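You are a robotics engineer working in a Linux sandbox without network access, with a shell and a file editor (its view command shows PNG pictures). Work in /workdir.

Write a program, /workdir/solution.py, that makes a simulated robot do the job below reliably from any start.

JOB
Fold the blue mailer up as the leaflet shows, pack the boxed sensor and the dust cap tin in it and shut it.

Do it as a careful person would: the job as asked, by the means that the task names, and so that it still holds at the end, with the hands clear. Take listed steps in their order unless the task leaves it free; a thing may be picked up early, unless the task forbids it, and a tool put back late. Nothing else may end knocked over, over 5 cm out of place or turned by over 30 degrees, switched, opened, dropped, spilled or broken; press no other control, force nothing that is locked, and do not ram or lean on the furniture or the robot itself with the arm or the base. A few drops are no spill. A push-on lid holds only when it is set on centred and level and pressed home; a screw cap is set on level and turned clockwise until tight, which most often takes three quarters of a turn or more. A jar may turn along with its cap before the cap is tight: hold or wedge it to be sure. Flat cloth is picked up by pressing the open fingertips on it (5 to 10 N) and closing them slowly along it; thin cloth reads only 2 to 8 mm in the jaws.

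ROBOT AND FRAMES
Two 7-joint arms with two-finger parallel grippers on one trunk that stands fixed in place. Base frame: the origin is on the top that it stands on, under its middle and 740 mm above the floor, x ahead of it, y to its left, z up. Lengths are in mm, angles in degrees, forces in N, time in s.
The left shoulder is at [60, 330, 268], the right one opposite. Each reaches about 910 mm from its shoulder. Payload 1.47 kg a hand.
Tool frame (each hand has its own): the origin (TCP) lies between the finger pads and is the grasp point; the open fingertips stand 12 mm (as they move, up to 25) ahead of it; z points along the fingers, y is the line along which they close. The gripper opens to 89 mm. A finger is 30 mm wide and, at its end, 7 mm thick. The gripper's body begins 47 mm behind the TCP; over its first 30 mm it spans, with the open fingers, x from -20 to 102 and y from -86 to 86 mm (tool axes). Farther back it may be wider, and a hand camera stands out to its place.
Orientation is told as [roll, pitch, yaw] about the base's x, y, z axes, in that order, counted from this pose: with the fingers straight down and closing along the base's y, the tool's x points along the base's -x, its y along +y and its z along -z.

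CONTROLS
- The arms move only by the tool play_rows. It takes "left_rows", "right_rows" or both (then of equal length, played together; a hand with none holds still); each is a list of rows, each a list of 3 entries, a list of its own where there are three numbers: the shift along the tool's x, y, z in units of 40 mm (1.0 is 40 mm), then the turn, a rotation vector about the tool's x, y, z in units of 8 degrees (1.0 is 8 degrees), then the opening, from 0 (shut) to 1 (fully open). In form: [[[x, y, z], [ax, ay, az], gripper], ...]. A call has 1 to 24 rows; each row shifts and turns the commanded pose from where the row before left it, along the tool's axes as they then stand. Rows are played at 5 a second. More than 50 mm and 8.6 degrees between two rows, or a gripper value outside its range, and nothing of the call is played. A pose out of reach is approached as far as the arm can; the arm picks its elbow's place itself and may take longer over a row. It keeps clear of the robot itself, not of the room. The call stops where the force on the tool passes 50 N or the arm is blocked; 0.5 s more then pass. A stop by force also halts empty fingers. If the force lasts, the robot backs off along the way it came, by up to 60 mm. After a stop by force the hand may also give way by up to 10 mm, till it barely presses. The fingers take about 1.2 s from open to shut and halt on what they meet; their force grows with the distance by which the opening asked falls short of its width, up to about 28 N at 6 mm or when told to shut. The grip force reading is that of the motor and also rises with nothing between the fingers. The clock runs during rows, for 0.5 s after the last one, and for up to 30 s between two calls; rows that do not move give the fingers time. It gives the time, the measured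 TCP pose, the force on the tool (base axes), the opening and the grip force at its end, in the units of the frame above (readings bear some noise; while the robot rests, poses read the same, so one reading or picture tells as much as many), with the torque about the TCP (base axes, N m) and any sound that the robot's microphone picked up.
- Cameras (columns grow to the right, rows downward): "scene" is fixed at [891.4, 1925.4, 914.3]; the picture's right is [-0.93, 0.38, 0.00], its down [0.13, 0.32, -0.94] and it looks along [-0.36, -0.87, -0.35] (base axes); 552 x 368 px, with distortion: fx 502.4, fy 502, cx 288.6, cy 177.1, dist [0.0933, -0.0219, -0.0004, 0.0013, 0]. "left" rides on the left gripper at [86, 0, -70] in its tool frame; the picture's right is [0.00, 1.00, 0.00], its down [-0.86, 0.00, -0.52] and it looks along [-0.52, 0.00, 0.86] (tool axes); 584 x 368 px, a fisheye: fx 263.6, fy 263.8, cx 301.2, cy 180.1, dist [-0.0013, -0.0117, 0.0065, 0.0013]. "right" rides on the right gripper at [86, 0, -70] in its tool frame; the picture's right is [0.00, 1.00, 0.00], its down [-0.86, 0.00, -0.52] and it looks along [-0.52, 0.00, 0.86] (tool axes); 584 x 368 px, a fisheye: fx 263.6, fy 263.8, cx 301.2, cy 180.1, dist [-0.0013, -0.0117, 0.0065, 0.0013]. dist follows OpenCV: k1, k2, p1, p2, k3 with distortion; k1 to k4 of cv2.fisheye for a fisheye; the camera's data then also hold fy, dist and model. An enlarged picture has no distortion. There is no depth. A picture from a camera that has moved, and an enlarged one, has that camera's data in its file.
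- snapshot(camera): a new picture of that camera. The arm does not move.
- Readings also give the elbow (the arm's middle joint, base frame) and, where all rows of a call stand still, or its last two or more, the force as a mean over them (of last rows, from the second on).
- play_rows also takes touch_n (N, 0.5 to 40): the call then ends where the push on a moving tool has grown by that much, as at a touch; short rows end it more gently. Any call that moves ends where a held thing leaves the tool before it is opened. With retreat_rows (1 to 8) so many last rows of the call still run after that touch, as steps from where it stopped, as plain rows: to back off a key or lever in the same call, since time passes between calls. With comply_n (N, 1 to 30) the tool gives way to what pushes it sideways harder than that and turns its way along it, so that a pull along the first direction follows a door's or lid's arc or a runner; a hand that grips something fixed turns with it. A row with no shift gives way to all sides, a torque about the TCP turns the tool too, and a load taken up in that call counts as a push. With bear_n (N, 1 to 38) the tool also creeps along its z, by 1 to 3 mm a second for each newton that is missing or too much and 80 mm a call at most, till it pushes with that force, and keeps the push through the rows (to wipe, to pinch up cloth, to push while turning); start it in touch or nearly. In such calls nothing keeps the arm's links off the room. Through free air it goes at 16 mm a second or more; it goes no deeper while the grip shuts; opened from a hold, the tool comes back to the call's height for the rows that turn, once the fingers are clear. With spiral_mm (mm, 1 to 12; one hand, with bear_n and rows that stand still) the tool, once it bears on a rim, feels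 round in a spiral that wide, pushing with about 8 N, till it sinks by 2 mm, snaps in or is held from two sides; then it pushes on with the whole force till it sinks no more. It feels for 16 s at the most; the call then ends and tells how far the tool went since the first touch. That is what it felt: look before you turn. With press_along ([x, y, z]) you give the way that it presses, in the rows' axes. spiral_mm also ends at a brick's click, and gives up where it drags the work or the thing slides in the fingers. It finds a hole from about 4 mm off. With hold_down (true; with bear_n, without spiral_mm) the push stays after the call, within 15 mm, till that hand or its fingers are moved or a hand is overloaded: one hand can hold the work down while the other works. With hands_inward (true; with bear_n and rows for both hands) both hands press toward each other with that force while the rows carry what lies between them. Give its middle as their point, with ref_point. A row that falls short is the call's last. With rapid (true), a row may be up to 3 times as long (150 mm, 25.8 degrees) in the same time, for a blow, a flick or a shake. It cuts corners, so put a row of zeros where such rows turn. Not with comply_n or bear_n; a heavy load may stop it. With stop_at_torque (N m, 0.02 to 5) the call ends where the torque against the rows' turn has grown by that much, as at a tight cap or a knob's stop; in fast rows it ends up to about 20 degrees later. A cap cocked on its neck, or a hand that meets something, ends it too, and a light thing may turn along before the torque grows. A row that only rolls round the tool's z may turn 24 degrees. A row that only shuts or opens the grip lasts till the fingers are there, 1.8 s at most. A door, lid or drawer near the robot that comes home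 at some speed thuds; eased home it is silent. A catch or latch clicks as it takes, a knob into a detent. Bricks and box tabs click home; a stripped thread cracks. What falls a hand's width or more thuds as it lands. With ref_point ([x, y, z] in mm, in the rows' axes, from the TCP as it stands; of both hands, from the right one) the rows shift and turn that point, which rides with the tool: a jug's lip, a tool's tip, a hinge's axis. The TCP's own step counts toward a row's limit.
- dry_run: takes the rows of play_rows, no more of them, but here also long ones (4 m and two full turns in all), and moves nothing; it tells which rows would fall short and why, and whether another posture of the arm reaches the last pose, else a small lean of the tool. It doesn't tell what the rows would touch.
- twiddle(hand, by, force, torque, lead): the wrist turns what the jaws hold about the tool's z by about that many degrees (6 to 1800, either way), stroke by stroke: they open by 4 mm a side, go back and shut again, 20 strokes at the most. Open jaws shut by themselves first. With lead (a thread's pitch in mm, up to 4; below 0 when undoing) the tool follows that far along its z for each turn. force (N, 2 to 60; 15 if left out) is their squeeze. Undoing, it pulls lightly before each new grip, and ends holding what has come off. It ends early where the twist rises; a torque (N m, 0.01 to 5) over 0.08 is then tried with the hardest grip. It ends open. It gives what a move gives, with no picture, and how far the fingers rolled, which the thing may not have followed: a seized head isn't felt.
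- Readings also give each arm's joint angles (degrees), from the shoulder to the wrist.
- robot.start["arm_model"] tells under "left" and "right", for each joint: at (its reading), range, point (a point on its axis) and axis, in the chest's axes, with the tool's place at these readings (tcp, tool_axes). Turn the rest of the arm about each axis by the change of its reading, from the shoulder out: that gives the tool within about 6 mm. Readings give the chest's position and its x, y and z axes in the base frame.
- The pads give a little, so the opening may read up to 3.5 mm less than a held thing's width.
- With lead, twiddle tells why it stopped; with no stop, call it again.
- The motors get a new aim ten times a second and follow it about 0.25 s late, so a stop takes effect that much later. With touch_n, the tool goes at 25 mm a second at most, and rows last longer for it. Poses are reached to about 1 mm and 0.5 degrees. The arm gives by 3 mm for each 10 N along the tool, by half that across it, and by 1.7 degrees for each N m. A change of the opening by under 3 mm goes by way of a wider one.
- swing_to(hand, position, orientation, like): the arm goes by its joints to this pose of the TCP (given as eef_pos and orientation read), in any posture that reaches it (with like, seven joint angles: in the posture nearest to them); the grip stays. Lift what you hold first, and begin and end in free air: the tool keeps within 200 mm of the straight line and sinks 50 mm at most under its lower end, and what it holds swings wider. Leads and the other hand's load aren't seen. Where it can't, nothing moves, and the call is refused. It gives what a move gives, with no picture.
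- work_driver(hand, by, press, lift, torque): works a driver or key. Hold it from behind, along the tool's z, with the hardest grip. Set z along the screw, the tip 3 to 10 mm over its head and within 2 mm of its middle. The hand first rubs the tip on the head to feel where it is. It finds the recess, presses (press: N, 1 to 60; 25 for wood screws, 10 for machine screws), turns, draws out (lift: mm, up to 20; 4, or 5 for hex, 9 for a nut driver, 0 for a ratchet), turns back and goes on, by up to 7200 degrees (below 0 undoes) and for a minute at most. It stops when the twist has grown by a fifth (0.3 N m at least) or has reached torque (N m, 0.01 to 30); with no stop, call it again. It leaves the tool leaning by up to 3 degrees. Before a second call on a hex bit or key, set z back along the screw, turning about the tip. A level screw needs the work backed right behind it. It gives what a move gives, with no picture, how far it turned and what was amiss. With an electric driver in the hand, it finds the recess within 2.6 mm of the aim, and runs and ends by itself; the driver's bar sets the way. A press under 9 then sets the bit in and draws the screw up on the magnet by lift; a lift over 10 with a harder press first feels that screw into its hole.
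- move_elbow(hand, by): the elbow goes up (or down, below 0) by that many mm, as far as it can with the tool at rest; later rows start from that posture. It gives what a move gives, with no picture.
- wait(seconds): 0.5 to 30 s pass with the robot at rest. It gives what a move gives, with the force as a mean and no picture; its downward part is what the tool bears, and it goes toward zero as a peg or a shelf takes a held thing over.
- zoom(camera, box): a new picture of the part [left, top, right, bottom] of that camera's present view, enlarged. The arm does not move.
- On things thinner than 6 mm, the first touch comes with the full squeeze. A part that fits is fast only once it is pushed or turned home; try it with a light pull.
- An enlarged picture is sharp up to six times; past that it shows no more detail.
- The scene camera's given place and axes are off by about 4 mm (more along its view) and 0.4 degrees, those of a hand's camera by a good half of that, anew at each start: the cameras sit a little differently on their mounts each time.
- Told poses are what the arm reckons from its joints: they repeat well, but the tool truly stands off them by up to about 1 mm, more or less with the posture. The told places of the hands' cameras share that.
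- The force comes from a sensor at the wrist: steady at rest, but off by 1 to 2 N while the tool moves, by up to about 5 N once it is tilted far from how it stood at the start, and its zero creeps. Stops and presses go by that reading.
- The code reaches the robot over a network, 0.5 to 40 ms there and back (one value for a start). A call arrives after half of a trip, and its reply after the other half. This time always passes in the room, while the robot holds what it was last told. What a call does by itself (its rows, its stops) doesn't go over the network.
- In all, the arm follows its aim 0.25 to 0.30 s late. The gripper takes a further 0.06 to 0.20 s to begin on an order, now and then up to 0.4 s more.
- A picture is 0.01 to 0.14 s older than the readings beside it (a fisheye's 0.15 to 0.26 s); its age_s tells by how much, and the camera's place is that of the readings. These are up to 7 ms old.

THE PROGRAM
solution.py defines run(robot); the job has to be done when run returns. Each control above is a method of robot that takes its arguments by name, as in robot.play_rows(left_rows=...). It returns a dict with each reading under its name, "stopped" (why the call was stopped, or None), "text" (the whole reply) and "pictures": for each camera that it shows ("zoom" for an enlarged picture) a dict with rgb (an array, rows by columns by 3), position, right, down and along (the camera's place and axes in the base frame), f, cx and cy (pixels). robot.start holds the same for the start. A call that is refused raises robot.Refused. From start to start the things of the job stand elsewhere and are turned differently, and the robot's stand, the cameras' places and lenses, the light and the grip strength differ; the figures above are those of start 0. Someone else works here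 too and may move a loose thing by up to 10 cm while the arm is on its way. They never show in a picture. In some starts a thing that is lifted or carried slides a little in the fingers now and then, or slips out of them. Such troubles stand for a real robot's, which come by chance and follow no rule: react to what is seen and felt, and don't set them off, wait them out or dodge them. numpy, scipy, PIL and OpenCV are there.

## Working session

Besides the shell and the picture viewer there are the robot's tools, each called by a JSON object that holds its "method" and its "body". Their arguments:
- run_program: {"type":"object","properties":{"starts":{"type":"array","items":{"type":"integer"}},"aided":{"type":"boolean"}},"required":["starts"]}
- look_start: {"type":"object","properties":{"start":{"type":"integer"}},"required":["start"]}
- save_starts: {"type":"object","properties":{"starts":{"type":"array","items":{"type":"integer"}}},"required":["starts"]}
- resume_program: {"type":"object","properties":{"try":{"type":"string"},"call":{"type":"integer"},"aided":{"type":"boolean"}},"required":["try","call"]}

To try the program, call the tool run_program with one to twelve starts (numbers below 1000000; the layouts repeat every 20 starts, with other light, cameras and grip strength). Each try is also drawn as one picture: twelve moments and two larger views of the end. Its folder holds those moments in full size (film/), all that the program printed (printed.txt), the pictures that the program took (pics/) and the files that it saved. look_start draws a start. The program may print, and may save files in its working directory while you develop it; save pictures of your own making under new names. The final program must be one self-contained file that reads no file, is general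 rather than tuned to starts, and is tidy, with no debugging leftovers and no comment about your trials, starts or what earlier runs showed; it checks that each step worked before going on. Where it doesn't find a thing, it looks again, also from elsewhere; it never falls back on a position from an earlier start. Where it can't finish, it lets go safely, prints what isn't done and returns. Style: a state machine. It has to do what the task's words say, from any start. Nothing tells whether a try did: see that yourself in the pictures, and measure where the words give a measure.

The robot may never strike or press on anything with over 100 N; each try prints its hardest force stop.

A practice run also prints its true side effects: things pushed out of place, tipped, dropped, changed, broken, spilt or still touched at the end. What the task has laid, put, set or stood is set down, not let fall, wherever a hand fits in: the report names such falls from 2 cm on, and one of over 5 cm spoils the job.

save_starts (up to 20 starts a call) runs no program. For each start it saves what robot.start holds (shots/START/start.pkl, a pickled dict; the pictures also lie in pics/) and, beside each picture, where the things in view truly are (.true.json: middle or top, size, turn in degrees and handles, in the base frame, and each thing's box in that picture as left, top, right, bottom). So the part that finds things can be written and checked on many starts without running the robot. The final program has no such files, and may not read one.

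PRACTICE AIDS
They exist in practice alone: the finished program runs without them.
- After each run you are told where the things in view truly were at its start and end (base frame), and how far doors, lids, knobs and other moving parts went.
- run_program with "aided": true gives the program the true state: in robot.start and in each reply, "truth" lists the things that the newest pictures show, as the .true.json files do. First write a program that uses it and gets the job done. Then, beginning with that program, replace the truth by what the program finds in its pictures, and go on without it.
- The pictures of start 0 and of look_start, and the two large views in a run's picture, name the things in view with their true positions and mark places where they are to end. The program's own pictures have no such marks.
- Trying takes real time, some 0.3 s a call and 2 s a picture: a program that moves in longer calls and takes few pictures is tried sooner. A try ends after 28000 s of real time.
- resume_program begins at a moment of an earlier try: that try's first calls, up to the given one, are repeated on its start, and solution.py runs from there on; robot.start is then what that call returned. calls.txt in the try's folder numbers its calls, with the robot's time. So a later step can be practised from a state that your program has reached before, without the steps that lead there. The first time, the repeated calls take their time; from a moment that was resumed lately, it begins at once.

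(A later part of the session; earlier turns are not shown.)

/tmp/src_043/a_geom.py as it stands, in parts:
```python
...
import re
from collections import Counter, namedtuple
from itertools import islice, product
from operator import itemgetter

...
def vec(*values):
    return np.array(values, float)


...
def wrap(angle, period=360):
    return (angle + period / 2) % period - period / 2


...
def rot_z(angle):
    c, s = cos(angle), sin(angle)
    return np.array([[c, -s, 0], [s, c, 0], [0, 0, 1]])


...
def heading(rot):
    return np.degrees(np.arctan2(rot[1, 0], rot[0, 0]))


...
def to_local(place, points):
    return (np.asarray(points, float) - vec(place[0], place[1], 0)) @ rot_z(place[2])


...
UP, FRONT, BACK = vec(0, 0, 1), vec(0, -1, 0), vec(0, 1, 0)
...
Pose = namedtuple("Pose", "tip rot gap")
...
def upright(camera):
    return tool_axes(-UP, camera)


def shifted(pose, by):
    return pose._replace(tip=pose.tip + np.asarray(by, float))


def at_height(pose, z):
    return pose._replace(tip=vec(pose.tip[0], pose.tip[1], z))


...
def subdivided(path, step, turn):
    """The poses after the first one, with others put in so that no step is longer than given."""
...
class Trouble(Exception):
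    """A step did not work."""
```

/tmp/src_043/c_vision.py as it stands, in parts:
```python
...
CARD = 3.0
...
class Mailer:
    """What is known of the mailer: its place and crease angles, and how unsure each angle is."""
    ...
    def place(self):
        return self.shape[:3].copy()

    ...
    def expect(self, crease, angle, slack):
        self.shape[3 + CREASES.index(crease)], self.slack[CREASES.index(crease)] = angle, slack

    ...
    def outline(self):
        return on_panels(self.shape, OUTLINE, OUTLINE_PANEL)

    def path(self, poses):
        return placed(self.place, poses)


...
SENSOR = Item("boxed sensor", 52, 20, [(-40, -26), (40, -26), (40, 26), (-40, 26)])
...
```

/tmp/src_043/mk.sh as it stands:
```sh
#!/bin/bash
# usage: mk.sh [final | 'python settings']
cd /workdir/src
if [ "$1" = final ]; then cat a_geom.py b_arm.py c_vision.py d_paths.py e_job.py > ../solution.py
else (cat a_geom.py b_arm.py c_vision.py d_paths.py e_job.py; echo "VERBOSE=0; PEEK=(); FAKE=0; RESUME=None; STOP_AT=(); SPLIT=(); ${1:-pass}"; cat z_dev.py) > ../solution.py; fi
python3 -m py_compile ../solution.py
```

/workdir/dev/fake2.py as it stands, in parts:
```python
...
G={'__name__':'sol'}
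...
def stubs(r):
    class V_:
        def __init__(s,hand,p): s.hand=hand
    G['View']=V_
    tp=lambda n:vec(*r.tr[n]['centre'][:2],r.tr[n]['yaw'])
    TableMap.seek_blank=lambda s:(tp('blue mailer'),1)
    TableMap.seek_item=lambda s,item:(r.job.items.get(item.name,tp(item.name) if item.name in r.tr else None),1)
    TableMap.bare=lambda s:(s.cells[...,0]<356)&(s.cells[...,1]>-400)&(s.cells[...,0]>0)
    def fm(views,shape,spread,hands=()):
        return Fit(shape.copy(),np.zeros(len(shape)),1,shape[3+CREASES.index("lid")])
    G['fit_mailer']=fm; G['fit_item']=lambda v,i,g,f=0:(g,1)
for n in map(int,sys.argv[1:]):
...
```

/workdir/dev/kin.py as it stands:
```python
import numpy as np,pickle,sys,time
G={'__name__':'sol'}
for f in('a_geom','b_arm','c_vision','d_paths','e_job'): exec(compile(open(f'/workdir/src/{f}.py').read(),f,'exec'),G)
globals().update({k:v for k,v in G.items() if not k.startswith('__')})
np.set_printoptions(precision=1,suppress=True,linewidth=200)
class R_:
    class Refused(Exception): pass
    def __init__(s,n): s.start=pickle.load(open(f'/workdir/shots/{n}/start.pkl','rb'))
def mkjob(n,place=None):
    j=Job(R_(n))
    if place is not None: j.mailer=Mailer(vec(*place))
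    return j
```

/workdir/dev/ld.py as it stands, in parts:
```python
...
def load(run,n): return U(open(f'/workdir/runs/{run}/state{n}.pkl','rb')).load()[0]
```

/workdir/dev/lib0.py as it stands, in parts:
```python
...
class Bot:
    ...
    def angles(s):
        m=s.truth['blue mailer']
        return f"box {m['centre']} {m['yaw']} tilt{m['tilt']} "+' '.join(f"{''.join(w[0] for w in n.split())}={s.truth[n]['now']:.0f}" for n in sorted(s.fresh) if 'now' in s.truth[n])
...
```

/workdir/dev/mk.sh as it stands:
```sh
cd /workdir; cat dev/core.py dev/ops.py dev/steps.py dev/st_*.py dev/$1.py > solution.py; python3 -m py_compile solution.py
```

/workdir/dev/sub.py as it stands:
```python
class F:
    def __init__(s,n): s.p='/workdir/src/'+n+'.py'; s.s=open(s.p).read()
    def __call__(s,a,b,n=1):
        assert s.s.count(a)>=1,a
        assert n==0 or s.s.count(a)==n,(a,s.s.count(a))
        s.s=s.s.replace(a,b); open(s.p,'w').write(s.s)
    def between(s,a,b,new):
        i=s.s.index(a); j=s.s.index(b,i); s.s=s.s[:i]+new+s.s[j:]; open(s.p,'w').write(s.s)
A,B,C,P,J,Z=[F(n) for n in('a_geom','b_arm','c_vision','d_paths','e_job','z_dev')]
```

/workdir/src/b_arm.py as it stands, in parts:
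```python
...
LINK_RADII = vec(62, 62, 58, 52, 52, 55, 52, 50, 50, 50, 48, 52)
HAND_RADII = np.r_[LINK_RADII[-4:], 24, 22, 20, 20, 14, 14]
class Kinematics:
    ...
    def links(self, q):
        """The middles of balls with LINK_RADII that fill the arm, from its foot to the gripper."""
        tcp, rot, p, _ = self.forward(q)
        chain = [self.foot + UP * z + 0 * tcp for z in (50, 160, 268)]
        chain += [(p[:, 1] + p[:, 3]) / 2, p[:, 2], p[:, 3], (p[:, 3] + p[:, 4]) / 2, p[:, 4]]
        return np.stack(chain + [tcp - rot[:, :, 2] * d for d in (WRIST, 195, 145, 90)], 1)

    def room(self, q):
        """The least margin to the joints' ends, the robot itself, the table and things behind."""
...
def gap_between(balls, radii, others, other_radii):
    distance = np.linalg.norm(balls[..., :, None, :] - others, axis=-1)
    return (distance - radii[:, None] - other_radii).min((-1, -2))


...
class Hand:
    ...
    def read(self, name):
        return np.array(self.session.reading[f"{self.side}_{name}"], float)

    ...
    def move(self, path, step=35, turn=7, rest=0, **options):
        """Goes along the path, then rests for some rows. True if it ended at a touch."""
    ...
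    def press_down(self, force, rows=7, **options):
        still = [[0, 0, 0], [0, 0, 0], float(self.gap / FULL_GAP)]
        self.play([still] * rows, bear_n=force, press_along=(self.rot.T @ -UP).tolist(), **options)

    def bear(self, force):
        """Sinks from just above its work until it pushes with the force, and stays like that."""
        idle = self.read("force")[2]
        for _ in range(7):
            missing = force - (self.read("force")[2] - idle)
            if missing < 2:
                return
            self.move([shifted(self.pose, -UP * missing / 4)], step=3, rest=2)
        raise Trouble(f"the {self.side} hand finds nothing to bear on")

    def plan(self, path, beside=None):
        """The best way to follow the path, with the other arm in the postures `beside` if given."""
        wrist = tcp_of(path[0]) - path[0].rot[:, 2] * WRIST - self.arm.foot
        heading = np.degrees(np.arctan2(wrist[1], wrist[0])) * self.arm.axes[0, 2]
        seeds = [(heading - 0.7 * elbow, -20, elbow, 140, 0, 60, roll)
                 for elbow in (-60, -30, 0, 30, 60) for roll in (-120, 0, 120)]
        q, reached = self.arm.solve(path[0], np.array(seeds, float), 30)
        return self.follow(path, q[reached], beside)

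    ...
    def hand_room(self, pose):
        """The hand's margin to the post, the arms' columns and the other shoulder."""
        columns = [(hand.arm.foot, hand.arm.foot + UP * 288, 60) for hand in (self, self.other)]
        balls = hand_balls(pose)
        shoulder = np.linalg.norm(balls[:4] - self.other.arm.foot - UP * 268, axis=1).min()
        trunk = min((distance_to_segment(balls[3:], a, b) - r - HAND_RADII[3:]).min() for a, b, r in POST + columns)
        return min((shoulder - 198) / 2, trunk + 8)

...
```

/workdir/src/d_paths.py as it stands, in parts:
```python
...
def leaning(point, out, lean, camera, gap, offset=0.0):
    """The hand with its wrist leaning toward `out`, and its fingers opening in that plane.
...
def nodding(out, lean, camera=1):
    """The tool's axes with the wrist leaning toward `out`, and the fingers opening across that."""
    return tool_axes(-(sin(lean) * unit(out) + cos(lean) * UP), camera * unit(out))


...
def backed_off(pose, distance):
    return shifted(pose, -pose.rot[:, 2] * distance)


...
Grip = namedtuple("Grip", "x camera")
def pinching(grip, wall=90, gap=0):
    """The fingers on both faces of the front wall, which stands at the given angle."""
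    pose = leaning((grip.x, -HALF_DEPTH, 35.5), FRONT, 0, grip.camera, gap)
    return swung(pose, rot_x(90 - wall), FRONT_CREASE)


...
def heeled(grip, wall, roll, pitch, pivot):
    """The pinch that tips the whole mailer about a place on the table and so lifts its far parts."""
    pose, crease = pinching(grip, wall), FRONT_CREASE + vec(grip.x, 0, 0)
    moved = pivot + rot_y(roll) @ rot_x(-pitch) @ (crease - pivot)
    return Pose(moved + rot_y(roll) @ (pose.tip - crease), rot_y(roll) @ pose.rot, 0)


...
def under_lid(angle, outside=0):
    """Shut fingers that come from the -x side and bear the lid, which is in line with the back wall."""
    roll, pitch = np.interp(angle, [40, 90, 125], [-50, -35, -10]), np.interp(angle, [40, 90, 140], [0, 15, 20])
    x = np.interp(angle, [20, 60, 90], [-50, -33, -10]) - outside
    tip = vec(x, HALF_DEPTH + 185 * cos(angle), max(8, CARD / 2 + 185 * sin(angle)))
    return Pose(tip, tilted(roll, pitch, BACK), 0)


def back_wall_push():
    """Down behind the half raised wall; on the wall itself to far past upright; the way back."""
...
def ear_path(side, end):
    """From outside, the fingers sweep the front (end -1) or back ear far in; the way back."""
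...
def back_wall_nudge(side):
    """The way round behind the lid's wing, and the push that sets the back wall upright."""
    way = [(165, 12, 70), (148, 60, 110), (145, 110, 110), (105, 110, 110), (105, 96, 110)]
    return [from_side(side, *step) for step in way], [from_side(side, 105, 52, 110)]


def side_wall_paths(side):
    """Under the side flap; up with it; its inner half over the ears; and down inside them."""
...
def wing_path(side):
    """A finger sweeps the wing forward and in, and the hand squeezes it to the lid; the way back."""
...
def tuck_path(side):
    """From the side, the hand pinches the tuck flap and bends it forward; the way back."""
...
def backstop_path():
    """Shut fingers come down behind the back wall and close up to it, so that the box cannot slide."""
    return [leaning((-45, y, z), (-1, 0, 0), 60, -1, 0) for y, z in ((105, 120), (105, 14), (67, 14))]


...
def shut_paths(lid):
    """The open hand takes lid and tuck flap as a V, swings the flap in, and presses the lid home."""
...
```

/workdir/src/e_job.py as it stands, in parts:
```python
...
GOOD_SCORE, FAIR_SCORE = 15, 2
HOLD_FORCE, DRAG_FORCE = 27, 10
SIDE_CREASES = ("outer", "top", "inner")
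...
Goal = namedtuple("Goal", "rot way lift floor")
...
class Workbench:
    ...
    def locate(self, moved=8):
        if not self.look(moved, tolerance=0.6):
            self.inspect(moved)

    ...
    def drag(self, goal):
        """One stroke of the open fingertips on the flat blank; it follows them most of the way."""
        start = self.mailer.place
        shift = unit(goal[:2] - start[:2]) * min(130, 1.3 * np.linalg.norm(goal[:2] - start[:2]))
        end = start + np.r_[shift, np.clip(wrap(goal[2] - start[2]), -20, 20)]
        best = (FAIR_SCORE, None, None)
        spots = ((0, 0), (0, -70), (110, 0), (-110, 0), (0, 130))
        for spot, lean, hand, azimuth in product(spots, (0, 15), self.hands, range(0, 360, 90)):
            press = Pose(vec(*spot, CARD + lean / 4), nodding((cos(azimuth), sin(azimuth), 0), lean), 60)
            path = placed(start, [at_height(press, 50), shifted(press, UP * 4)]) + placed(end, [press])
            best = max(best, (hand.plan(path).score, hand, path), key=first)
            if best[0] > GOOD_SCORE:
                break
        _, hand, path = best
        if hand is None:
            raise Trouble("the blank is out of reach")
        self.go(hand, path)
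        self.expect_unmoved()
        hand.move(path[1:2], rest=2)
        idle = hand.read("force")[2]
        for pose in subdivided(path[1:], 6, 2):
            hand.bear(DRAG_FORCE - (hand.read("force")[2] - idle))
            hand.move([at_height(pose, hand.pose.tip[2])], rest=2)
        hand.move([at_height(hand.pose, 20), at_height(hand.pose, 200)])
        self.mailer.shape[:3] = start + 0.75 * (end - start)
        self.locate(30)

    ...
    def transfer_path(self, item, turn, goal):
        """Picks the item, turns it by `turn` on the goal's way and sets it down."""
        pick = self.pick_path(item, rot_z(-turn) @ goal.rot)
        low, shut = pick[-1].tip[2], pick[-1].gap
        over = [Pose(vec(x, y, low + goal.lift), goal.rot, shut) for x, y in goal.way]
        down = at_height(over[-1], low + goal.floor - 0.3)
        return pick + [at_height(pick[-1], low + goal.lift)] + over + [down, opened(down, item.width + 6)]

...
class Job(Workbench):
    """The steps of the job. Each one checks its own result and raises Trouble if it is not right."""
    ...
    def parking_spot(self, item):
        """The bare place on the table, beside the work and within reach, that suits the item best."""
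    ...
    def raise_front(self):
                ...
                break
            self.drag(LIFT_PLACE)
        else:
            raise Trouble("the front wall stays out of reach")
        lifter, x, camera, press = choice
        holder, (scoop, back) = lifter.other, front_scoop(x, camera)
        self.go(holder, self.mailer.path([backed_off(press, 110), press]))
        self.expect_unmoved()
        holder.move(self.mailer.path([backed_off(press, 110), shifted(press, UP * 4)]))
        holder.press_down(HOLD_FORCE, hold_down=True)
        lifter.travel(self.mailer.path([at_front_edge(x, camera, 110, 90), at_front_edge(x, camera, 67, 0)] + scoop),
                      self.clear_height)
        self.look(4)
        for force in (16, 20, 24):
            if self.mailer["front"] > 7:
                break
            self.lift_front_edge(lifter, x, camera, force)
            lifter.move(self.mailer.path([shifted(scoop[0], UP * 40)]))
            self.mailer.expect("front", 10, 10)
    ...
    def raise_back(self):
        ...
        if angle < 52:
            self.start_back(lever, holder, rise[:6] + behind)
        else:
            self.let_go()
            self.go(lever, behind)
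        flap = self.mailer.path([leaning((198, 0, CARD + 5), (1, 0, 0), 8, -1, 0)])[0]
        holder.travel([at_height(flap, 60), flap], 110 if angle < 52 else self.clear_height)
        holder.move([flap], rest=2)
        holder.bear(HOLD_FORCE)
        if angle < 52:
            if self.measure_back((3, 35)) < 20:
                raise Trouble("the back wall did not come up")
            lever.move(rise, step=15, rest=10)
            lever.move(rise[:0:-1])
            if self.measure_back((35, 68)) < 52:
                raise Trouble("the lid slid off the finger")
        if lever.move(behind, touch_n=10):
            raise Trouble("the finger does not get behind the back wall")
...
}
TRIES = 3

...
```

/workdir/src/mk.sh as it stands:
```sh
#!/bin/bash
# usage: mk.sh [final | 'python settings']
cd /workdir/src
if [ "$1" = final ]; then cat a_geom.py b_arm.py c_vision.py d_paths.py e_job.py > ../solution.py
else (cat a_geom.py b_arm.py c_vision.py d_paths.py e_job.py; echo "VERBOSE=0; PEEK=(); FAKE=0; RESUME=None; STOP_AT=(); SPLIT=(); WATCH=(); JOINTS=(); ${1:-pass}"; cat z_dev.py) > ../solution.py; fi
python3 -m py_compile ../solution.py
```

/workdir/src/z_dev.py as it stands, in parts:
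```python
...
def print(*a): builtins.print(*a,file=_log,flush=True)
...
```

{"method": "resume_program", "body": {"try": "057_start2", "call": 53, "aided": true}}

```text
start 2: the program ran to its end; ended at 166 s after 71 calls; force stops 1, the hardest at 50 N; side effects: none; picture: runs/063_start2/film.png
truly, at the start (base frame, mm): blue mailer middle [223.0, 203.0, 2.0], turned 41.0 degrees; boxed sensor middle [146.0, -41.0, 10.0], turned 140.0 degrees; blue mailer inside top [221.0, 206.0, 3.0], turned 41.0 degrees; dust cap tin middle [209.0, -164.0, 9.0], turned -14.0 degrees; blue mailer right inner wall middle [364.0, 326.0, 2.0], turned to 0.0 degrees (shut 90.0, open 0.0); blue mailer right wall top middle [339.0, 304.0, 2.0], turned to 0.0 degrees (shut 90.0, open 0.0); blue mailer right back ear middle [251.0, 337.0, 2.0], turned to 0.0 degrees (shut 90.0, open 0.0); blue mailer right outer wall middle [313.0, 282.0, 2.0], turned to -0.0 degrees (shut 90.0, open 0.0); blue mailer right lid wing middle [189.0, 394.0, 2.0], turned to 0.0 degrees (shut 90.0, open 0.0); blue mailer right front ear middle [360.0, 213.0, 2.0], turned to -0.0 degrees (shut 90.0, open 0.0); blue mailer front wall middle [279.0, 140.0, 2.0], turned to 0.0 degrees (shut 90.0, open 0.0); blue mailer back wall middle [168.0, 267.0, 2.0], turned to -0.0 degrees (shut 90.0, open 0.0); blue mailer lid middle [114.0, 329.0, 2.0], turned to -0.0 degrees (shut 90.0, open 0.0); blue mailer left front ear middle [196.0, 70.0, 2.0], turned to -0.0 degrees (shut 90.0, open 0.0); blue mailer tuck flap middle [62.0, 388.0, 2.0], turned to -0.0 degrees (shut 90.0, open 0.0)
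truly, at the end (base frame, mm): blue mailer middle [255.0, 136.0, 2.0], turned 45.0 degrees; boxed sensor middle [299.0, -281.0, 10.0], turned 180.0 degrees; blue mailer inside top [252.0, 139.0, 3.0], turned 45.0 degrees; blue mailer left back ear middle [120.0, 117.0, 2.0], turned to 0.3 degrees (shut 90.0, open 0.0); blue mailer left lid wing middle [67.0, 182.0, 2.0], turned to 0.1 degrees (shut 90.0, open 0.0); blue mailer left outer wall middle [171.0, 51.0, 2.0], turned to 0.1 degrees (shut 90.0, open 0.0); blue mailer back wall middle [195.0, 195.0, 2.0], turned to 0.0 degrees (shut 90.0, open 0.0); blue mailer left wall top middle [148.0, 27.0, 2.0], turned to -0.0 degrees (shut 90.0, open 0.0); blue mailer lid middle [137.0, 253.0, 2.0], turned to -0.0 degrees (shut 90.0, open 0.0); blue mailer left inner wall middle [124.0, 3.0, 2.0], turned to -0.0 degrees (shut 90.0, open 0.0); blue mailer front wall middle [315.0, 77.0, 2.0], turned to 1.1 degrees (shut 90.0, open 0.0); blue mailer right front ear middle [390.0, 155.0, 2.0], turned to 0.0 degrees (shut 90.0, open 0.0); blue mailer tuck flap middle [81.0, 308.0, 2.0], turned to 0.0 degrees (shut 90.0, open 0.0); blue mailer left front ear middle [238.0, 1.0, 2.0], turned to 0.4 degrees (shut 90.0, open 0.0); blue mailer right lid wing middle [206.0, 324.0, 2.0], turned to 0.1 degrees (shut 90.0, open 0.0); blue mailer right back ear middle [273.0, 271.0, 2.0], turned to 0.0 degrees (shut 90.0, open 0.0)
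truly, parts that move: blue mailer right inner wall turns from 90 (shut) to 0 (open) degrees: 0 at the start, 0 to 0 on the way, -0 at the end; blue mailer right wall top turns from 90 (shut) to 0 (open) degrees: 0 at the start, -0.1 to 0 on the way, -0.1 at the end; blue mailer right back ear turns from 90 (shut) to 0 (open) degrees: 0 at the start, 0 to 0 on the way, 0 at the end; blue mailer right outer wall turns from 90 (shut) to 0 (open) degrees: -0 at the start, -0 to 0.6 on the way, 0.3 at the end; blue mailer right lid wing turns from 90 (shut) to 0 (open) degrees: 0 at the start, 0 to 0.1 on the way, 0.1 at the end; blue mailer right front ear turns from 90 (shut) to 0 (open) degrees: -0 at the start, -0 to -0 on the way, 0 at the end; blue mailer front wall turns from 90 (shut) to 0 (open) degrees: 0 at the start, 0 to 1.9 on the way, 1.1 at the end; blue mailer back wall turns from 90 (shut) to 0 (open) degrees: -0 at the start, -0 to 0.2 on the way, 0 at the end
```

```bash
cd /workdir; cut -c1-230 runs/063_start2/log.txt
```

```text
== raise the front wall call53 t79.2 real63
  L1 t80 [224. 204.  41.] err[ 1.8  0.4 -0.1] ag0.97 o22148 d0.4 
  L2 t88 [225. 204.  41.] err[ 1.9 -0.8 -0.1] ag0.96 o114518 d0.3 
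    STOP 114.4 stopped in row 3 (left hand): the held thing left the tool; the comman raise_front/drag
    STOP 123.0 stopped in row 3 (left hand): the held thing left the tool; the comman raise_front/drag
  L3 t126 [259. 127.  45.] err[ 0.7 -1.9  0.1] ag0.97 o55975 d0.3 
  L4 t135 [258. 127.  46.] err[-0.1 -1.4  0.6] ag0.90 o103226 d0.3 
    t138.4 n7 l F[-1.  0.  0.] p[275.7 223.1 352.7] g88.7 q r F[-12.  -4.  28.] p[20.9 31.7 23.8] g0.0 q[ 74.  26.   2. 125. -86.  33.  43.]
  L5 t145 [261. 131.  45.] err[ 2.5 -1.5  0. ] ag0.80 o163175 d0.4 
    t146.4 n5 l F[-0. -0. -0.] p[  27.6 -101.    35.2] g44.4 q r F[-11.  -4.  27.] p[16.5 31.7 24. ] g0.0 q[ 74.  26.   2. 125. -86.  33.  43.]
    t147.7 n4 l F[-1.  0. -0.] p[  27.7 -101.2   26.2] g44.4 q r F[-11.  -4.  26.] p[16.6 31.7 24. ] g0.0 q[ 74.  26.   2. 125. -86.  33.  43.]
    t148.8 n3 l F[-0.  1.  2.] p[  27.6 -101.4   26. ] g44.4 q r F[-10.  -4.  27.] p[16.7 31.8 24. ] g0.0 q[ 74.  26.   2. 125. -86.  33.  43.]
    t150.2 n4 l F[-1. -2.  3.] p[ 27.6 -93.   25.9] g44.9 q r F[-10.  -4.  27.] p[16.7 31.9 24. ] g0.0 q[ 74.  26.   2. 125. -86.  33.  43.]
    t151.3 n3 l F[ 1. -5.  0.] p[ 28.1 -91.3  26.1] g45.2 q r F[-8. -2. 26.] p[17.4 32.6 24. ] g0.0 q[ 74.  26.   2. 124. -86.  33.  43.]
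    t152.4 n3 l F[ 0. -7. -0.] p[ 28.6 -89.6  26.5] g45.6 q r F[-8. -1. 27.] p[17.7 33.7 23.8] g0.0 q[ 74.  27.   2. 124. -86.  33.  43.]
    t153.6 n3 l F[  1. -10.  -0.] p[ 28.6 -88.5  27.7] g46.1 q r F[-7. -0. 27.] p[17.9 34.2 23.8] g0.0 q[ 74.  27.   2. 124. -86.  33.  43.]
    STOP 154.4 stopped in row 2 (right hand): the force on the tool passed its limit  raise_front/lift_front_edge
    t154.4 n3 l F[-1.  0. -0.] p[ 28.4 -87.7  27.6] g44.4 q r F[-2.  0.  2.] p[18.4 34.8 25.1] g0.0 q[ 74.  27.   2. 124. -86.  34.  44.]
Could not raise the front wall: the left hand was stopped: stopped in row 2 (right hand): the force on the tool passed its limit at 50 N (the readings are from after the stop); the commanded pose is now the measured one.
Not done: raise the front wall, set the front wall, raise the back wall, fold the left ears, lock the left wall, fold the right ears, lock the right wall, pack the sensor, pack the tin, fold the right wing, fold the tuck flap, fol
end t 165.9 real 204
```

```bash
cd /workdir; cat > /tmp/e.py <<'E'
exec(open('/workdir/dev/sub.py').read())
B.between('''    def bear(self, force):''','''    def plan(self''','''    def bear(self, force, sideways=None):
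        """Sinks from just above its work until it pushes down with the force, and stays like that.

        If a sideways push is given, that is then set too.
        """
        idle = self.read("force")
        for _ in range(9):
            felt = self.read("force") - idle
            missing = -UP * (force - felt[2])
            if sideways is not None and felt[2] > 0.7 * force:
                missing[:2] = (sideways + felt)[:2]
            if missing[2] > -2 and np.hypot(*missing[:2]) < 2.5:
                return
            self.move([shifted(self.pose, missing / vec(5, 5, 4))], step=3, rest=2)
        if felt[2] < 0.7 * force:
            raise Trouble(f"the {self.side} hand finds nothing to bear on")

''')
J('''        holder.move(self.mailer.path([backed_off(press, 110), shifted(press, UP * 4)]))
        holder.press_down(HOLD_FORCE, hold_down=True)
''','''        holder.move(self.mailer.path([backed_off(press, 110), shifted(press, UP * 4)]), rest=2)
        holder.bear(HOLD_FORCE, rot_z(self.mailer.place[2]) @ FRONT * 7)
''')
J('''        for pose in subdivided(path[1:], 6, 2):
            hand.bear(DRAG_FORCE - (hand.read("force")[2] - idle))
            hand.move([at_height(pose, hand.pose.tip[2])], rest=2)
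''','''        with suppress(Trouble):
            for pose in subdivided(path[1:], 6, 2):
                hand.bear(DRAG_FORCE - (hand.read("force")[2] - idle))
                hand.move([at_height(pose, hand.pose.tip[2])], rest=2)
''')
A('from collections import Counter, namedtuple\n','from collections import Counter, namedtuple\nfrom contextlib import suppress\n')
J('''        holder.bear(HOLD_FORCE)
        lever.move(lift''','''        holder.bear(HOLD_FORCE - 5, 0 * UP)
        lever.move(lift''')
J('TRIES = 3','TRIES = 4')
E
python3 /tmp/e.py; src/mk.sh 'TRIES=1; WATCH=("lift_front_edge","raise_front/bear"); JOINTS=(); RESUME=[("057_start2",53)]; STOP_AT=("set the front wall",)'
```

```text
(no output)
```

{"method": "resume_program", "body": {"try": "057_start2", "call": 53, "aided": true}}

```text
start 2: the program ran to its end; ended at 195 s after 100 calls; force stops 1, the hardest at 50 N; side effects: none; picture: runs/064_start2/film.png
truly, at the start (base frame, mm): blue mailer middle [223.0, 203.0, 2.0], turned 41.0 degrees; boxed sensor middle [146.0, -41.0, 10.0], turned 140.0 degrees; blue mailer inside top [221.0, 206.0, 3.0], turned 41.0 degrees; dust cap tin middle [209.0, -164.0, 9.0], turned -14.0 degrees; blue mailer right inner wall middle [364.0, 326.0, 2.0], turned to 0.0 degrees (shut 90.0, open 0.0); blue mailer right wall top middle [339.0, 304.0, 2.0], turned to 0.0 degrees (shut 90.0, open 0.0); blue mailer right back ear middle [251.0, 337.0, 2.0], turned to 0.0 degrees (shut 90.0, open 0.0); blue mailer right outer wall middle [313.0, 282.0, 2.0], turned to -0.0 degrees (shut 90.0, open 0.0); blue mailer right lid wing middle [189.0, 394.0, 2.0], turned to 0.0 degrees (shut 90.0, open 0.0); blue mailer right front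 ear middle [360.0, 213.0, 2.0], turned to -0.0 degrees (shut 90.0, open 0.0); blue mailer front wall middle [279.0, 140.0, 2.0], turned to 0.0 degrees (shut 90.0, open 0.0); blue mailer back wall middle [168.0, 267.0, 2.0], turned to -0.0 degrees (shut 90.0, open 0.0); blue mailer lid middle [114.0, 329.0, 2.0], turned to -0.0 degrees (shut 90.0, open 0.0); blue mailer left front ear middle [196.0, 70.0, 2.0], turned to -0.0 degrees (shut 90.0, open 0.0); blue mailer tuck flap middle [62.0, 388.0, 2.0], turned to -0.0 degrees (shut 90.0, open 0.0)
truly, at the end (base frame, mm): blue mailer middle [259.0, 121.0, 2.0], turned 45.0 degrees; boxed sensor middle [299.0, -281.0, 10.0], turned 180.0 degrees; blue mailer inside top [257.0, 124.0, 3.0], turned 45.0 degrees; blue mailer front wall middle [311.0, 69.0, 24.0], turned to 48.8 degrees (shut 90.0, open 0.0); blue mailer right front ear middle [388.0, 146.0, 23.0], turned to 0.0 degrees (shut 90.0, open 0.0); blue mailer back wall middle [200.0, 181.0, 2.0], turned to 0.0 degrees (shut 90.0, open 0.0); blue mailer left back ear middle [124.0, 104.0, 2.0], turned to 0.1 degrees (shut 90.0, open 0.0); blue mailer left front ear middle [234.0, -7.0, 23.0], turned to 0.0 degrees (shut 90.0, open 0.0); blue mailer left outer wall middle [175.0, 38.0, 2.0], turned to 0.0 degrees (shut 90.0, open 0.0); blue mailer right outer wall middle [344.0, 205.0, 2.0], turned to 0.2 degrees (shut 90.0, open 0.0); blue mailer left wall top middle [151.0, 14.0, 2.0], turned to -0.0 degrees (shut 90.0, open 0.0); blue mailer left lid wing middle [71.0, 170.0, 2.0], turned to 0.0 degrees (shut 90.0, open 0.0); blue mailer lid middle [142.0, 240.0, 2.0], turned to -0.0 degrees (shut 90.0, open 0.0); blue mailer right wall top middle [368.0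, 229.0, 2.0], turned to -0.1 degrees (shut 90.0, open 0.0); blue mailer left inner wall middle [127.0, -10.0, 2.0], turned to -0.0 degrees (shut 90.0, open 0.0); blue mailer right back ear middle [278.0, 256.0, 2.0], turned to 0.0 degrees (shut 90.0, open 0.0)
truly, parts that move: blue mailer right inner wall turns from 90 (shut) to 0 (open) degrees: 0 at the start, 0 to 0 on the way, -0 at the end; blue mailer right wall top turns from 90 (shut) to 0 (open) degrees: 0 at the start, -0.1 to 0 on the way, -0.1 at the end; blue mailer right back ear turns from 90 (shut) to 0 (open) degrees: 0 at the start, 0 to 0 on the way, 0 at the end; blue mailer right outer wall turns from 90 (shut) to 0 (open) degrees: -0 at the start, -0 to 0.5 on the way, 0.2 at the end; blue mailer right lid wing turns from 90 (shut) to 0 (open) degrees: 0 at the start, 0 to 0.3 on the way, 0.3 at the end; blue mailer right front ear turns from 90 (shut) to 0 (open) degrees: -0 at the start, -0 to -0 on the way, 0 at the end; blue mailer front wall turns from 90 (shut) to 0 (open) degrees: 0 at the start, 0 to 99.4 on the way, 48.8 at the end; blue mailer back wall turns from 90 (shut) to 0 (open) degrees: -0 at the start, -0 to -0 on the way, 0 at the end
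```

```bash
cd /workdir; cut -c1-150 runs/064_start2/log.txt
```

```text
== raise the front wall call53 t79.2 real1
  L1 t80 [224. 205.  41.] err[ 1.9  0.5 -0.1] ag0.98 o22151 d0.4 
  L2 t88 [225. 204.  41.] err[ 2.  -0.9 -0.1] ag0.94 o114354 d0.3 
    STOP 97.7 stopped in row 2 (left hand): the force on the tool passed its limit a raise_front/drag
  L3 t101 [266. 167.  57.] err[  8.3 -50.1  15.3] ag0.14 o40120 d1.5 
  L4 t101 [266. 167.  57.] err[  8.3 -50.1  15.3] ag0.14 o40120 d1.5 
  L5 t101 [228. 199.  41.] err[ 1.6 -1.1 -0.7] ag0.97 o53462 d0.3 
  L6 t105 [227. 199.  41.] err[ 1.1 -0.7 -0.7] ag0.97 o115946 d0.2 
    STOP 121.0 stopped in row 3 (left hand): the held thing left the tool; the comman raise_front/drag
    STOP 129.6 stopped in row 3 (left hand): the held thing left the tool; the comman raise_front/drag
    STOP 132.6 stopped in row 3 (left hand): the held thing left the tool; the comman raise_front/drag
    STOP 139.0 stopped in row 3 (left hand): the held thing left the tool; the comman raise_front/drag
  L7 t142 [261. 125.  45.] err[ 0.8 -1.8 -0.4] ag0.98 o55728 d0.3 
  L8 t151 [260. 125.  45.] err[-0.6 -1.4  0.1] ag0.89 o103372 d0.3 
    t154.6 n5 l F[-0.  0.  0.] p[273.3 229.9 352.1] g88.4 q r F[-2.  0.  3.] p[20.6 32.3 24.6] g0.0 q
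    t156.1 n5 l F[-0.  0.  0.] p[273.3 229.9 352.2] g88.4 q r F[-6. -2. 14.] p[20.9 32.6 23.9] g0.0 q
    t157.4 n4 l F[-0.  0.  0.] p[273.2 229.9 352.2] g88.4 q r F[-9. -4. 23.] p[20.9 32.6 23.8] g0.0 q
    t158.6 n3 l F[-0.  0.  0.] p[273.2 229.9 352.2] g88.4 q r F[-7. -1. 23.] p[20.9 32.6 23.8] g0.0 q
    t159.7 n3 l F[-0.  0.  0.] p[273.2 229.9 352.2] g88.4 q r F[-5.  1. 22.] p[20.8 32.5 23.8] g0.0 q
    t160.8 n3 l F[-0.  0.  0.] p[273.2 229.9 352.2] g88.4 q r F[-5.  2. 24.] p[20.8 32.5 23.8] g0.0 q
    t162.0 n3 l F[-0.  0.  0.] p[273.2 229.9 352.2] g88.4 q r F[-3.  3. 24.] p[20.7 32.4 23.8] g0.0 q
    t163.1 n3 l F[-0.  0.  0.] p[273.2 229.9 352.2] g88.4 q r F[-2.  4. 24.] p[20.7 32.3 23.8] g0.0 q
    t164.2 n3 l F[-0.  0.  0.] p[273.2 229.9 352.2] g88.4 q r F[-3.  3. 26.] p[20.7 32.3 23.8] g0.0 q
  L9 t170 [262. 127.  45.] err[ 2.5 -1.7 -0.5] ag0.82 o162832 d0.4 
    t172.3 n5 l F[-0.  0. -0.] p[  28.6 -100.4   35. ] g43.5 q r F[-3.  4. 26.] p[17.4 32.8 23.8] g0.0 q
    t173.6 n4 l F[-0. -0. -0.] p[  28.6 -100.3   26.4] g43.5 q r F[-3.  4. 26.] p[17.4 32.8 23.8] g0.0 q
    t174.8 n3 l F[-0. -0.  2.] p[  28.6 -100.5   26.1] g43.5 q r F[-3.  4. 26.] p[17.4 32.8 23.8] g0.0 q
    t176.1 n4 l F[-1. -3.  1.] p[ 27.8 -93.   26. ] g44.4 q r F[-3.  4. 26.] p[17.3 32.7 23.8] g0.0 q
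    t177.2 n3 l F[-1. -8. -1.] p[ 27.5 -92.3  27. ] g45.2 q r F[-3.  4. 26.] p[17.4 32.8 23.8] g0.0 q
    t178.3 n3 l F[ -0. -11.  -0.] p[ 27.7 -91.5  27.8] g45.6 q r F[-3.  4. 26.] p[17.4 32.8 23.8] g0.0 q
    t179.5 n3 l F[ -1. -13.  -0.] p[ 27.7 -91.1  29. ] g46.1 q r F[-3.  4. 26.] p[17.4 32.8 23.8] g0.0 q
    t181.8 n9 l F[-2. -8.  1.] p[ 28.  -77.8  64.2] g45.2 q r F[-3.  4. 26.] p[17.4 32.9 23.8] g0.0 q
    t182.9 n3 l F[-0.  0. -0.] p[  27.5 -103.4   60.5] g43.5 q r F[-3.  4. 26.] p[17.4 32.9 23.8] g0.0 q
  L10 t186 [261. 125.  44.] err[ 0.  -2.4 -0.8] ag0.83 o153792 d0.6 f17/14
  L11 t195 [260. 119.  45.] err[-0.3 -2.1 -0.5] ag0.88 o116444 d0.2 f52/49
== set the front wall call153 t195.1 real210
end t 195.1 real 210
```

```bash
cd /workdir; cat > /tmp/e.py <<'E'
exec(open('/workdir/dev/sub.py').read())
J.between('''        with suppress(Trouble):
            for pose in subdivided''','''        self.locate(30)''','''        stroke, done = subdivided(path[1:], 6, 2), 0
        with suppress(Trouble):
            for done, pose in enumerate(stroke, 1):
                hand.bear(DRAG_FORCE - (hand.read("force")[2] - idle))
                hand.move([at_height(pose, hand.pose.tip[2])], rest=2)
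        hand.move([at_height(hand.pose, 20), at_height(hand.pose, 200)])
        self.mailer.shape[:3] = start + 0.75 * (end - start) * done / len(stroke)
''')
J('HOLD_FORCE, DRAG_FORCE = 27, 10','HOLD_FORCE, DRAG_FORCE = 27, 8')
E
python3 /tmp/e.py; cat > /tmp/t.py <<'E'
exec(open('/workdir/dev/kin.py').read())
import pickle
class U(pickle.Unpickler):
    def persistent_load(s,n): return globals()[n]
j,_=U(open('/workdir/runs/057_start5/state41.pkl','rb')).load()
L,R=j.left,j.right
print(L.posture,R.posture,R.read('elbow'),L.read('elbow'),L.pose)
a,b=L.arm.links(L.posture)[0],R.arm.links(R.posture)[0]
d=np.linalg.norm(a[:,None]-b,axis=-1); print(d.round()[5:]); print(a[5:],b)
print(L.hand_room(L.pose))
for item in (SENSOR,):
  spot=j.parking_spot(item); way=[np.maximum(j.items[item.name][:2], (240, -np.inf)), spot]
  print(j.items,spot)
  for lean in (8,22,35):
    for out in ((1,0,0),(0,1,0),(1,1,0),(1,-1,0),(0,-1,0)):
      for cam in (1,-1):
        goal=Goal(nodding(out,lean,cam),way,32,0); along=heading(goal.rot)-j.items[item.name][2]
        for turn in wrap(along+vec(0,180)):
          p=j.transfer_path(item,turn,goal)
          s=[round(x) for h in (L,R) for x in (h.plan(p).score,h.plan([at_height(p[0],130)]+p,h.other.posture).score if h is L else 0)]
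          if max(s[0],s[2])>-5: print(lean,out,cam,round(turn),s)
E
python3 /tmp/t.py
```

```text
[[ 55.5  -5.2  34.2 142.6 -21.3  24.4  49.8]] [[-20.2 -40.6 -34.1 123.8 -21.1  91.6 -27.9]] [ -98.2 -302.9  519.2] [ 45.  299.8 563.9] Pose(tip=array([  84.4, -138.6,  133.8]), rot=array([[ 0.5, -0.9,  0.2],
       [-0.8, -0.5, -0.3],
       [ 0.4, -0. , -0.9]]), gap=78)
[[813. 748. 696. 643. 592. 621. 740. 878. 939. 938. 940. 945.]
 [638. 573. 524. 483. 455. 487. 606. 747. 808. 800. 796. 795.]
 [463. 398. 356. 341. 354. 387. 498. 638. 696. 680. 667. 658.]
 [429. 352. 297. 267. 281. 313. 425. 570. 630. 614. 602. 593.]
 [381. 310. 266. 260. 298. 330. 435. 575. 632. 612. 596. 582.]
 [337. 272. 243. 264. 321. 353. 449. 584. 638. 614. 594. 576.]
 [290. 236. 228. 278. 354. 384. 471. 598. 649. 621. 597. 574.]]
[[  45.3  299.8  563.6]
 [  51.5  156.9  461.7]
 [  57.7   14.1  359.7]
 [  32.   -55.1  378.1]
 [  42.4  -71.6  329.9]
 [  52.3  -87.4  283.5]
 [  63.3 -104.9  232.5]] [[  60.  -329.8   50. ]
 [  60.  -329.8  160. ]
 [  60.  -329.8  268. ]
 [ -19.  -316.4  393.2]
 [-118.9 -263.9  490.3]
 [ -98.  -303.   518.6]
 [   5.4 -439.   559. ]
 [ 108.8 -575.   599.4]
 [ 159.7 -631.4  599.4]
 [ 159.8 -631.1  547.4]
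 [ 159.9 -630.9  497.4]
 [ 160.1 -630.6  442.4]]
14.862572950348138
{'boxed sensor': array([  68., -140.,  300.]), 'dust cap tin': array([ 287.6, -373.1,    0. ])} [ 296. -280.]
8 (1, 0, 0) -1 -120 [5, 3, -11, 0]
8 (0, 1, 0) -1 -30 [5, 3, 9, 0]
8 (1, 1, 0) -1 -75 [5, 3, 9, 0]
8 (1, -1, 0) -1 -165 [5, 3, -9, 0]
8 (0, -1, 0) -1 150 [-3, -3, -10, 0]
22 (1, 0, 0) -1 -120 [10, 10, -12, 0]
22 (0, 1, 0) -1 -30 [10, 10, 10, 0]
22 (1, 1, 0) -1 -75 [10, 10, -5, 0]
```

```bash
cd /workdir; cat > /tmp/e.py <<'E'
exec(open('/workdir/dev/sub.py').read())
B('''        shoulder = np.linalg.norm(balls[:4] - self.other.arm.foot - UP * 268, axis=1).min()
''','''        shoulder = np.linalg.norm(balls[:5] - self.other.arm.foot - UP * 268, axis=1) - vec(198, 198, 198, 198, 160)
''')
B('min((shoulder - 198) / 2, trunk + 8)','min(shoulder.min() / 2, trunk + 8)')
J('''        options = []
        for hand, goal in product((self.right, self.left), goals):''','''        options = []
        for hand, goal in product(self.hands if self.retry == 2 else self.hands[::-1], goals):''')
J('''                if score > GOOD_SCORE:
                    return options[-1]''','''                if score > (FAIR_SCORE if self.retry else GOOD_SCORE):
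                    return options[-1]''')
E
python3 /tmp/e.py; python3 - <<'E'
from PIL import Image
import glob,json
W=Image.new('RGB',(1136,736))
for i,n in enumerate((10,19)):
    fs=sorted(glob.glob(f'/workdir/shots/{n}/pics/*.png')); print(fs)
    W.paste(Image.open([f for f in fs if 'scene' in f][0]),(0,i*368)); W.paste(Image.open([f for f in fs if 'right' in f][0]),(552,i*368))
    T={}
    for f in glob.glob(f'/workdir/shots/{n}/pics/*.true.json'):
        d=json.load(open(f))
        for t in (d['things'] if isinstance(d,dict) else d): T[t['name']]=t
    for k,t in T.items():
        if 'blue mailer ' not in k: print(n,k,t.get('centre'),t.get('size'),t.get('yaw'))
W.save('/tmp/a.png')
E
```

```text
['/workdir/shots/10/pics/000_left.png', '/workdir/shots/10/pics/000_right.png', '/workdir/shots/10/pics/000_scene.png']
10 blue mailer [44.0, -161.0, 2.0] [176.0, 107.0, 3.0] -167.0
10 boxed sensor [250.0, 42.0, 10.0] [80.0, 52.0, 20.0] -131.0
10 dust cap tin [65.0, 183.0, 9.0] [50.0, 50.0, 17.0] 28.0
10 leaflet [459.0, -83.0, 133.0] [420.0, 193.0, 265.0] -101.0
['/workdir/shots/19/pics/000_left.png', '/workdir/shots/19/pics/000_right.png', '/workdir/shots/19/pics/000_scene.png']
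19 blue mailer [97.0, -155.0, 2.0] [176.0, 107.0, 3.0] -104.0
19 boxed sensor [315.0, 148.0, 10.0] [80.0, 52.0, 20.0] 85.0
19 dust cap tin [279.0, -5.0, 9.0] [50.0, 50.0, 17.0] -85.0
19 leaflet [567.0, -88.0, 133.0] [420.0, 193.0, 265.0] -78.0
```

View /tmp/a.png

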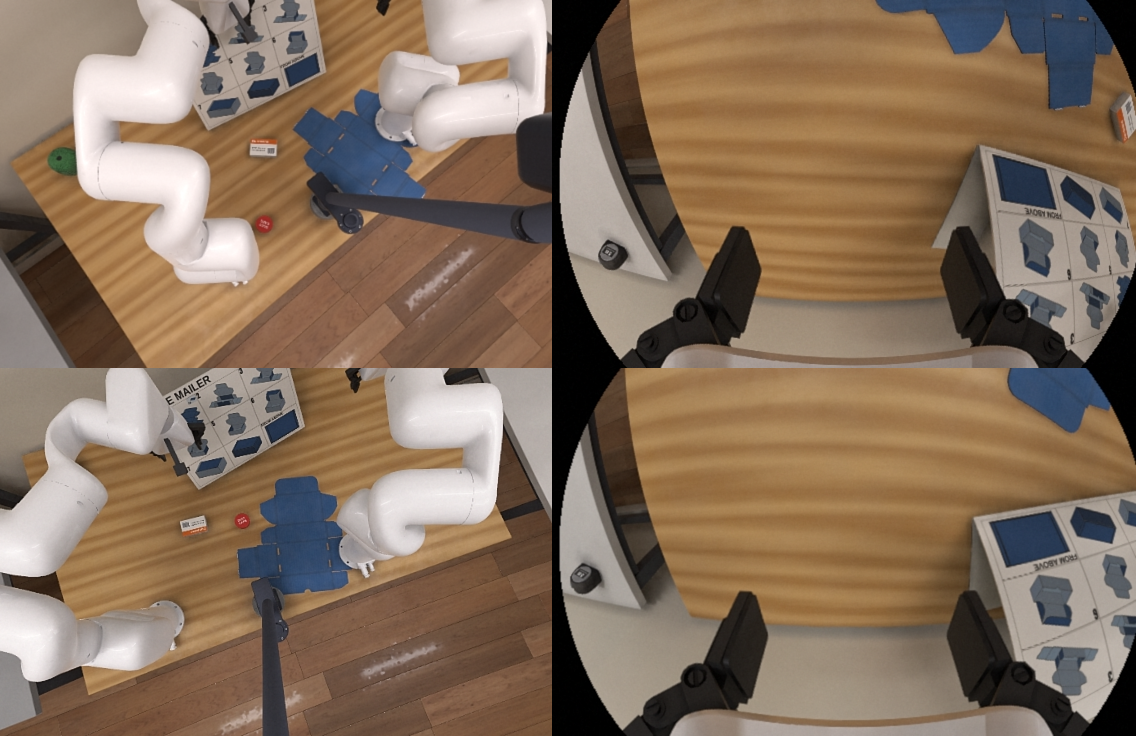

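```bash
cd /workdir; nproc; free -g | head -2; cat > /tmp/e.py <<'E'
exec(open('/workdir/dev/sub.py').read())
B('''HAND_RADII = np.r_[LINK_RADII[-4:], 24, 22, 20, 20, 14, 14]
''','''HAND_RADII = np.r_[LINK_RADII[-4:], 24, 22, 20, 20, 14, 14]
LEAFLET = vec(96.5, 210, 265)   # it stands like a tent: half its depth, half its width, its height


def leaflet_room(place, points):
    """How far the points are from the leaflet. Its place is None if it stands out of the way."""
    if place is None:
        return np.full(points.shape[:-1], np.inf)
    x, y, z = np.moveaxis(abs(to_local(place, points)), -1, 0)
    beyond = np.array([0.94 * (x - LEAFLET[0] * (1 - z / LEAFLET[2])), y - LEAFLET[1], z - LEAFLET[2]])
    return np.linalg.norm(np.maximum(beyond, 0), axis=0) + np.minimum(beyond.max(0), 0)
''')
B('''        self.other = None
''','''        self.other = self.leaflet = None
''')
B('''        return min(shoulder.min() / 2, trunk + 8)''','''        return min(shoulder.min() / 2, trunk + 8, (leaflet_room(self.leaflet, balls) - HAND_RADII).min() - 10)''')
B('''            score = np.minimum(score, self.arm.room(after))
            if others is not None:
                score = np.minimum(score, gap_between(self.arm.links(after)[:, :-2], LINK_RADII[:-2],
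                                                      others, np.tile(LINK_RADII, len(beside))) - 25)
''','''            balls, radii = self.arm.links(after)[:, :-2], LINK_RADII[:-2]
            score = np.minimum(score, self.arm.room(after))
            score = np.minimum(score, (leaflet_room(self.leaflet, balls) - radii).min(1) - 15)
            if others is not None:
                score = np.minimum(score, gap_between(balls, radii, others, np.tile(LINK_RADII, len(beside))) - 25)
''')
B("""the post, the arms' columns and the other shoulder.""","""the post, the arms' columns, the other shoulder and the leaflet.""")
Z("job.retry=0\n","job.retry=0; [h.__dict__.setdefault('leaflet',None) for h in job.hands]\n")
E
python3 /tmp/e.py; cat > dev/st10.py <<'E'
import os; os.environ['OMP_NUM_THREADS']=os.environ['OPENBLAS_NUM_THREADS']='1'
exec(open('/workdir/dev/kin.py').read())
LEAF={10:vec(459,-83,-11),19:vec(567,-88,12)}
def mir(path,m): return path if m>0 else [Pose(p.tip*vec(-1,1,1),np.diag([-1,1,1.])@p.rot@np.diag([1,-1,1.]),p.gap) for p in path]
def wall_needs(m):
    behind,push,back=back_wall_push()
    lever=[at_height(under_lid(0,100),130),under_lid(0,100),under_lid(0)]+[under_lid(a) for a in range(10,131,20)]+behind+push
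    def holder(grip):
        floor=Pose(vec(0,10,8),upright((-1,0,0)),0); flap=leaning((198,0,CARD+5),(1,0,0),8,-1,0)
        return [[pinching(grip),pinching(grip,146),pinching(grip),heeled(grip,80,17,11,vec(60,271,0)),shifted(floor,(-10,-25,64)),floor],[at_height(flap,110),flap]]
    return [mir(lever,m)],{g:[mir(p,m) for p in holder(g)] for g in (Grip(-40,-1),)},{'front':90}
def side_needs(s):
    w=[[p for e in(1,-1) for part in ear_path(s,e) for p in part[::2]]+sum(side_wall_paths(s),[])[::2]+(back_wall_nudge(s)[0])]
    st={'front':90,'back':90}
    if s==1: st.update({'outer-':90,'top-':90,'inner-':90,'front ear-':90,'back ear-':90})
    return w,{g:[[pinching(g)]] for g in (Grip(-55*s,-s),)},st
BOX={'front':90,'back':90,**{c+k:90 for c in('outer','top','inner','front ear','back ear') for k in'+-'}}
def lid_needs(s):
    w=[sum(wing_path(s),[])[::2]]
    if s<0: w=[sum(tuck_path(s),[])[::2]+w[0],backstop_path()]
    h=[[pinching(Grip(0,-s))]]
    if s<0: h.append(sum(shut_paths(0),[])[::2])
    return w,{Grip(0,-s):h},BOX
def score(j,place,holder,needs,cut=0):
    W,H,st=needs; m=Mailer(vec(*place))
    for c,a in st.items(): m.expect(c,a,0)
    best=leaflet_room(j.left.leaflet,m.outline()).min()
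    if best<10: return -99
    best=25; h=getattr(j,holder); jobs=[(h.other,m.path(p)) for p in W]+[(h,m.path(p)) for p in list(H.values())[0]]
    for hand,p in jobs:
        best=min(best,min(map(hand.hand_room,p)))
        if best<cut: return best
    for hand,p in jobs:
        best=min(best,hand.plan(p).score)
        if best<cut: return best
    return best
if __name__=='__main__':
    kind=sys.argv[1]; n=int(sys.argv[2]); j=mkjob(n)
    for h in j.hands: h.leaflet=LEAF[n]
    if kind=='wall': opts=[(hd,m,wall_needs(m)) for hd in('left','right') for m in(1,-1)]; grid=list(product(range(120,381,30),range(-300,331,40),range(0,360,15)))
    elif kind=='side': opts=[(hd,s,side_needs(s)) for hd,s in(('left',-1),('right',1))]; grid=list(product(range(160,301,20),range(-160,241,30),range(40,141,10)))
    else: opts=[(hd,s,lid_needs(s)) for hd,s in(('left',-1),('right',1))]; grid=list(product(range(170,301,20),range(-160,241,40),range(30,151,15)))
    for hd,m,nd in opts:
        res=[(score(j,p,hd,nd),p) for p in grid]; res=sorted([r for r in res if r[0]>0],reverse=True)
        print(kind,n,hd,m,len(res),[(round(s),p) for s,p in res[:14]],flush=True)
        pickle.dump(res,open(f'/tmp/st_{kind}_{n}_{hd}_{m}.pkl','wb'))
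E
for k in wall side lid; do for n in 10 19; do nohup python3 dev/st10.py $k $n > /tmp/st_$k$n.txt 2>&1 & done; done; sleep 20; cat /tmp/st_*.txt; src/mk.sh pass
```

```text
2
               total        used        free      shared  buff/cache   available
Mem:               3           0           3           0           0           3
lid 10 left -1 2 [(1, (250, 240, 105)), (0, (250, 80, 105))]
side 10 left -1 0 []
wall 10 left 1 0 []
```

```bash
cd /workdir; python3 - <<'E'
s=open('dev/fake2.py').read()
s=s.replace("    G['fit_mailer']=fm;","    def mb(s,angles): s.mailer.expect('back',angles[-1],5); return angles[-1]\n    Job.measure_back=mb\n    G['fit_mailer']=fm;")
open('dev/fake2.py','w').write(s)
E
timeout 500 python3 dev/fake2.py 5 2>&1 | cut -c1-200 | tail -20; cat /tmp/st_*.txt
```

```text
b_arm:294: UserWarning: Gimbal lock detected. Setting third angle to zero since it is not possible to uniquely determine all angles.
#### start 5
The mailer is folded, packed and shut.
t 655 calls 444 swings 16 warns 0 cpu 8
lid 10 left -1 2 [(1, (250, 240, 105)), (0, (250, 80, 105))]
side 10 left -1 0 []
wall 10 left 1 0 []
wall 10 left -1 0 []
wall 19 left 1 0 []
```

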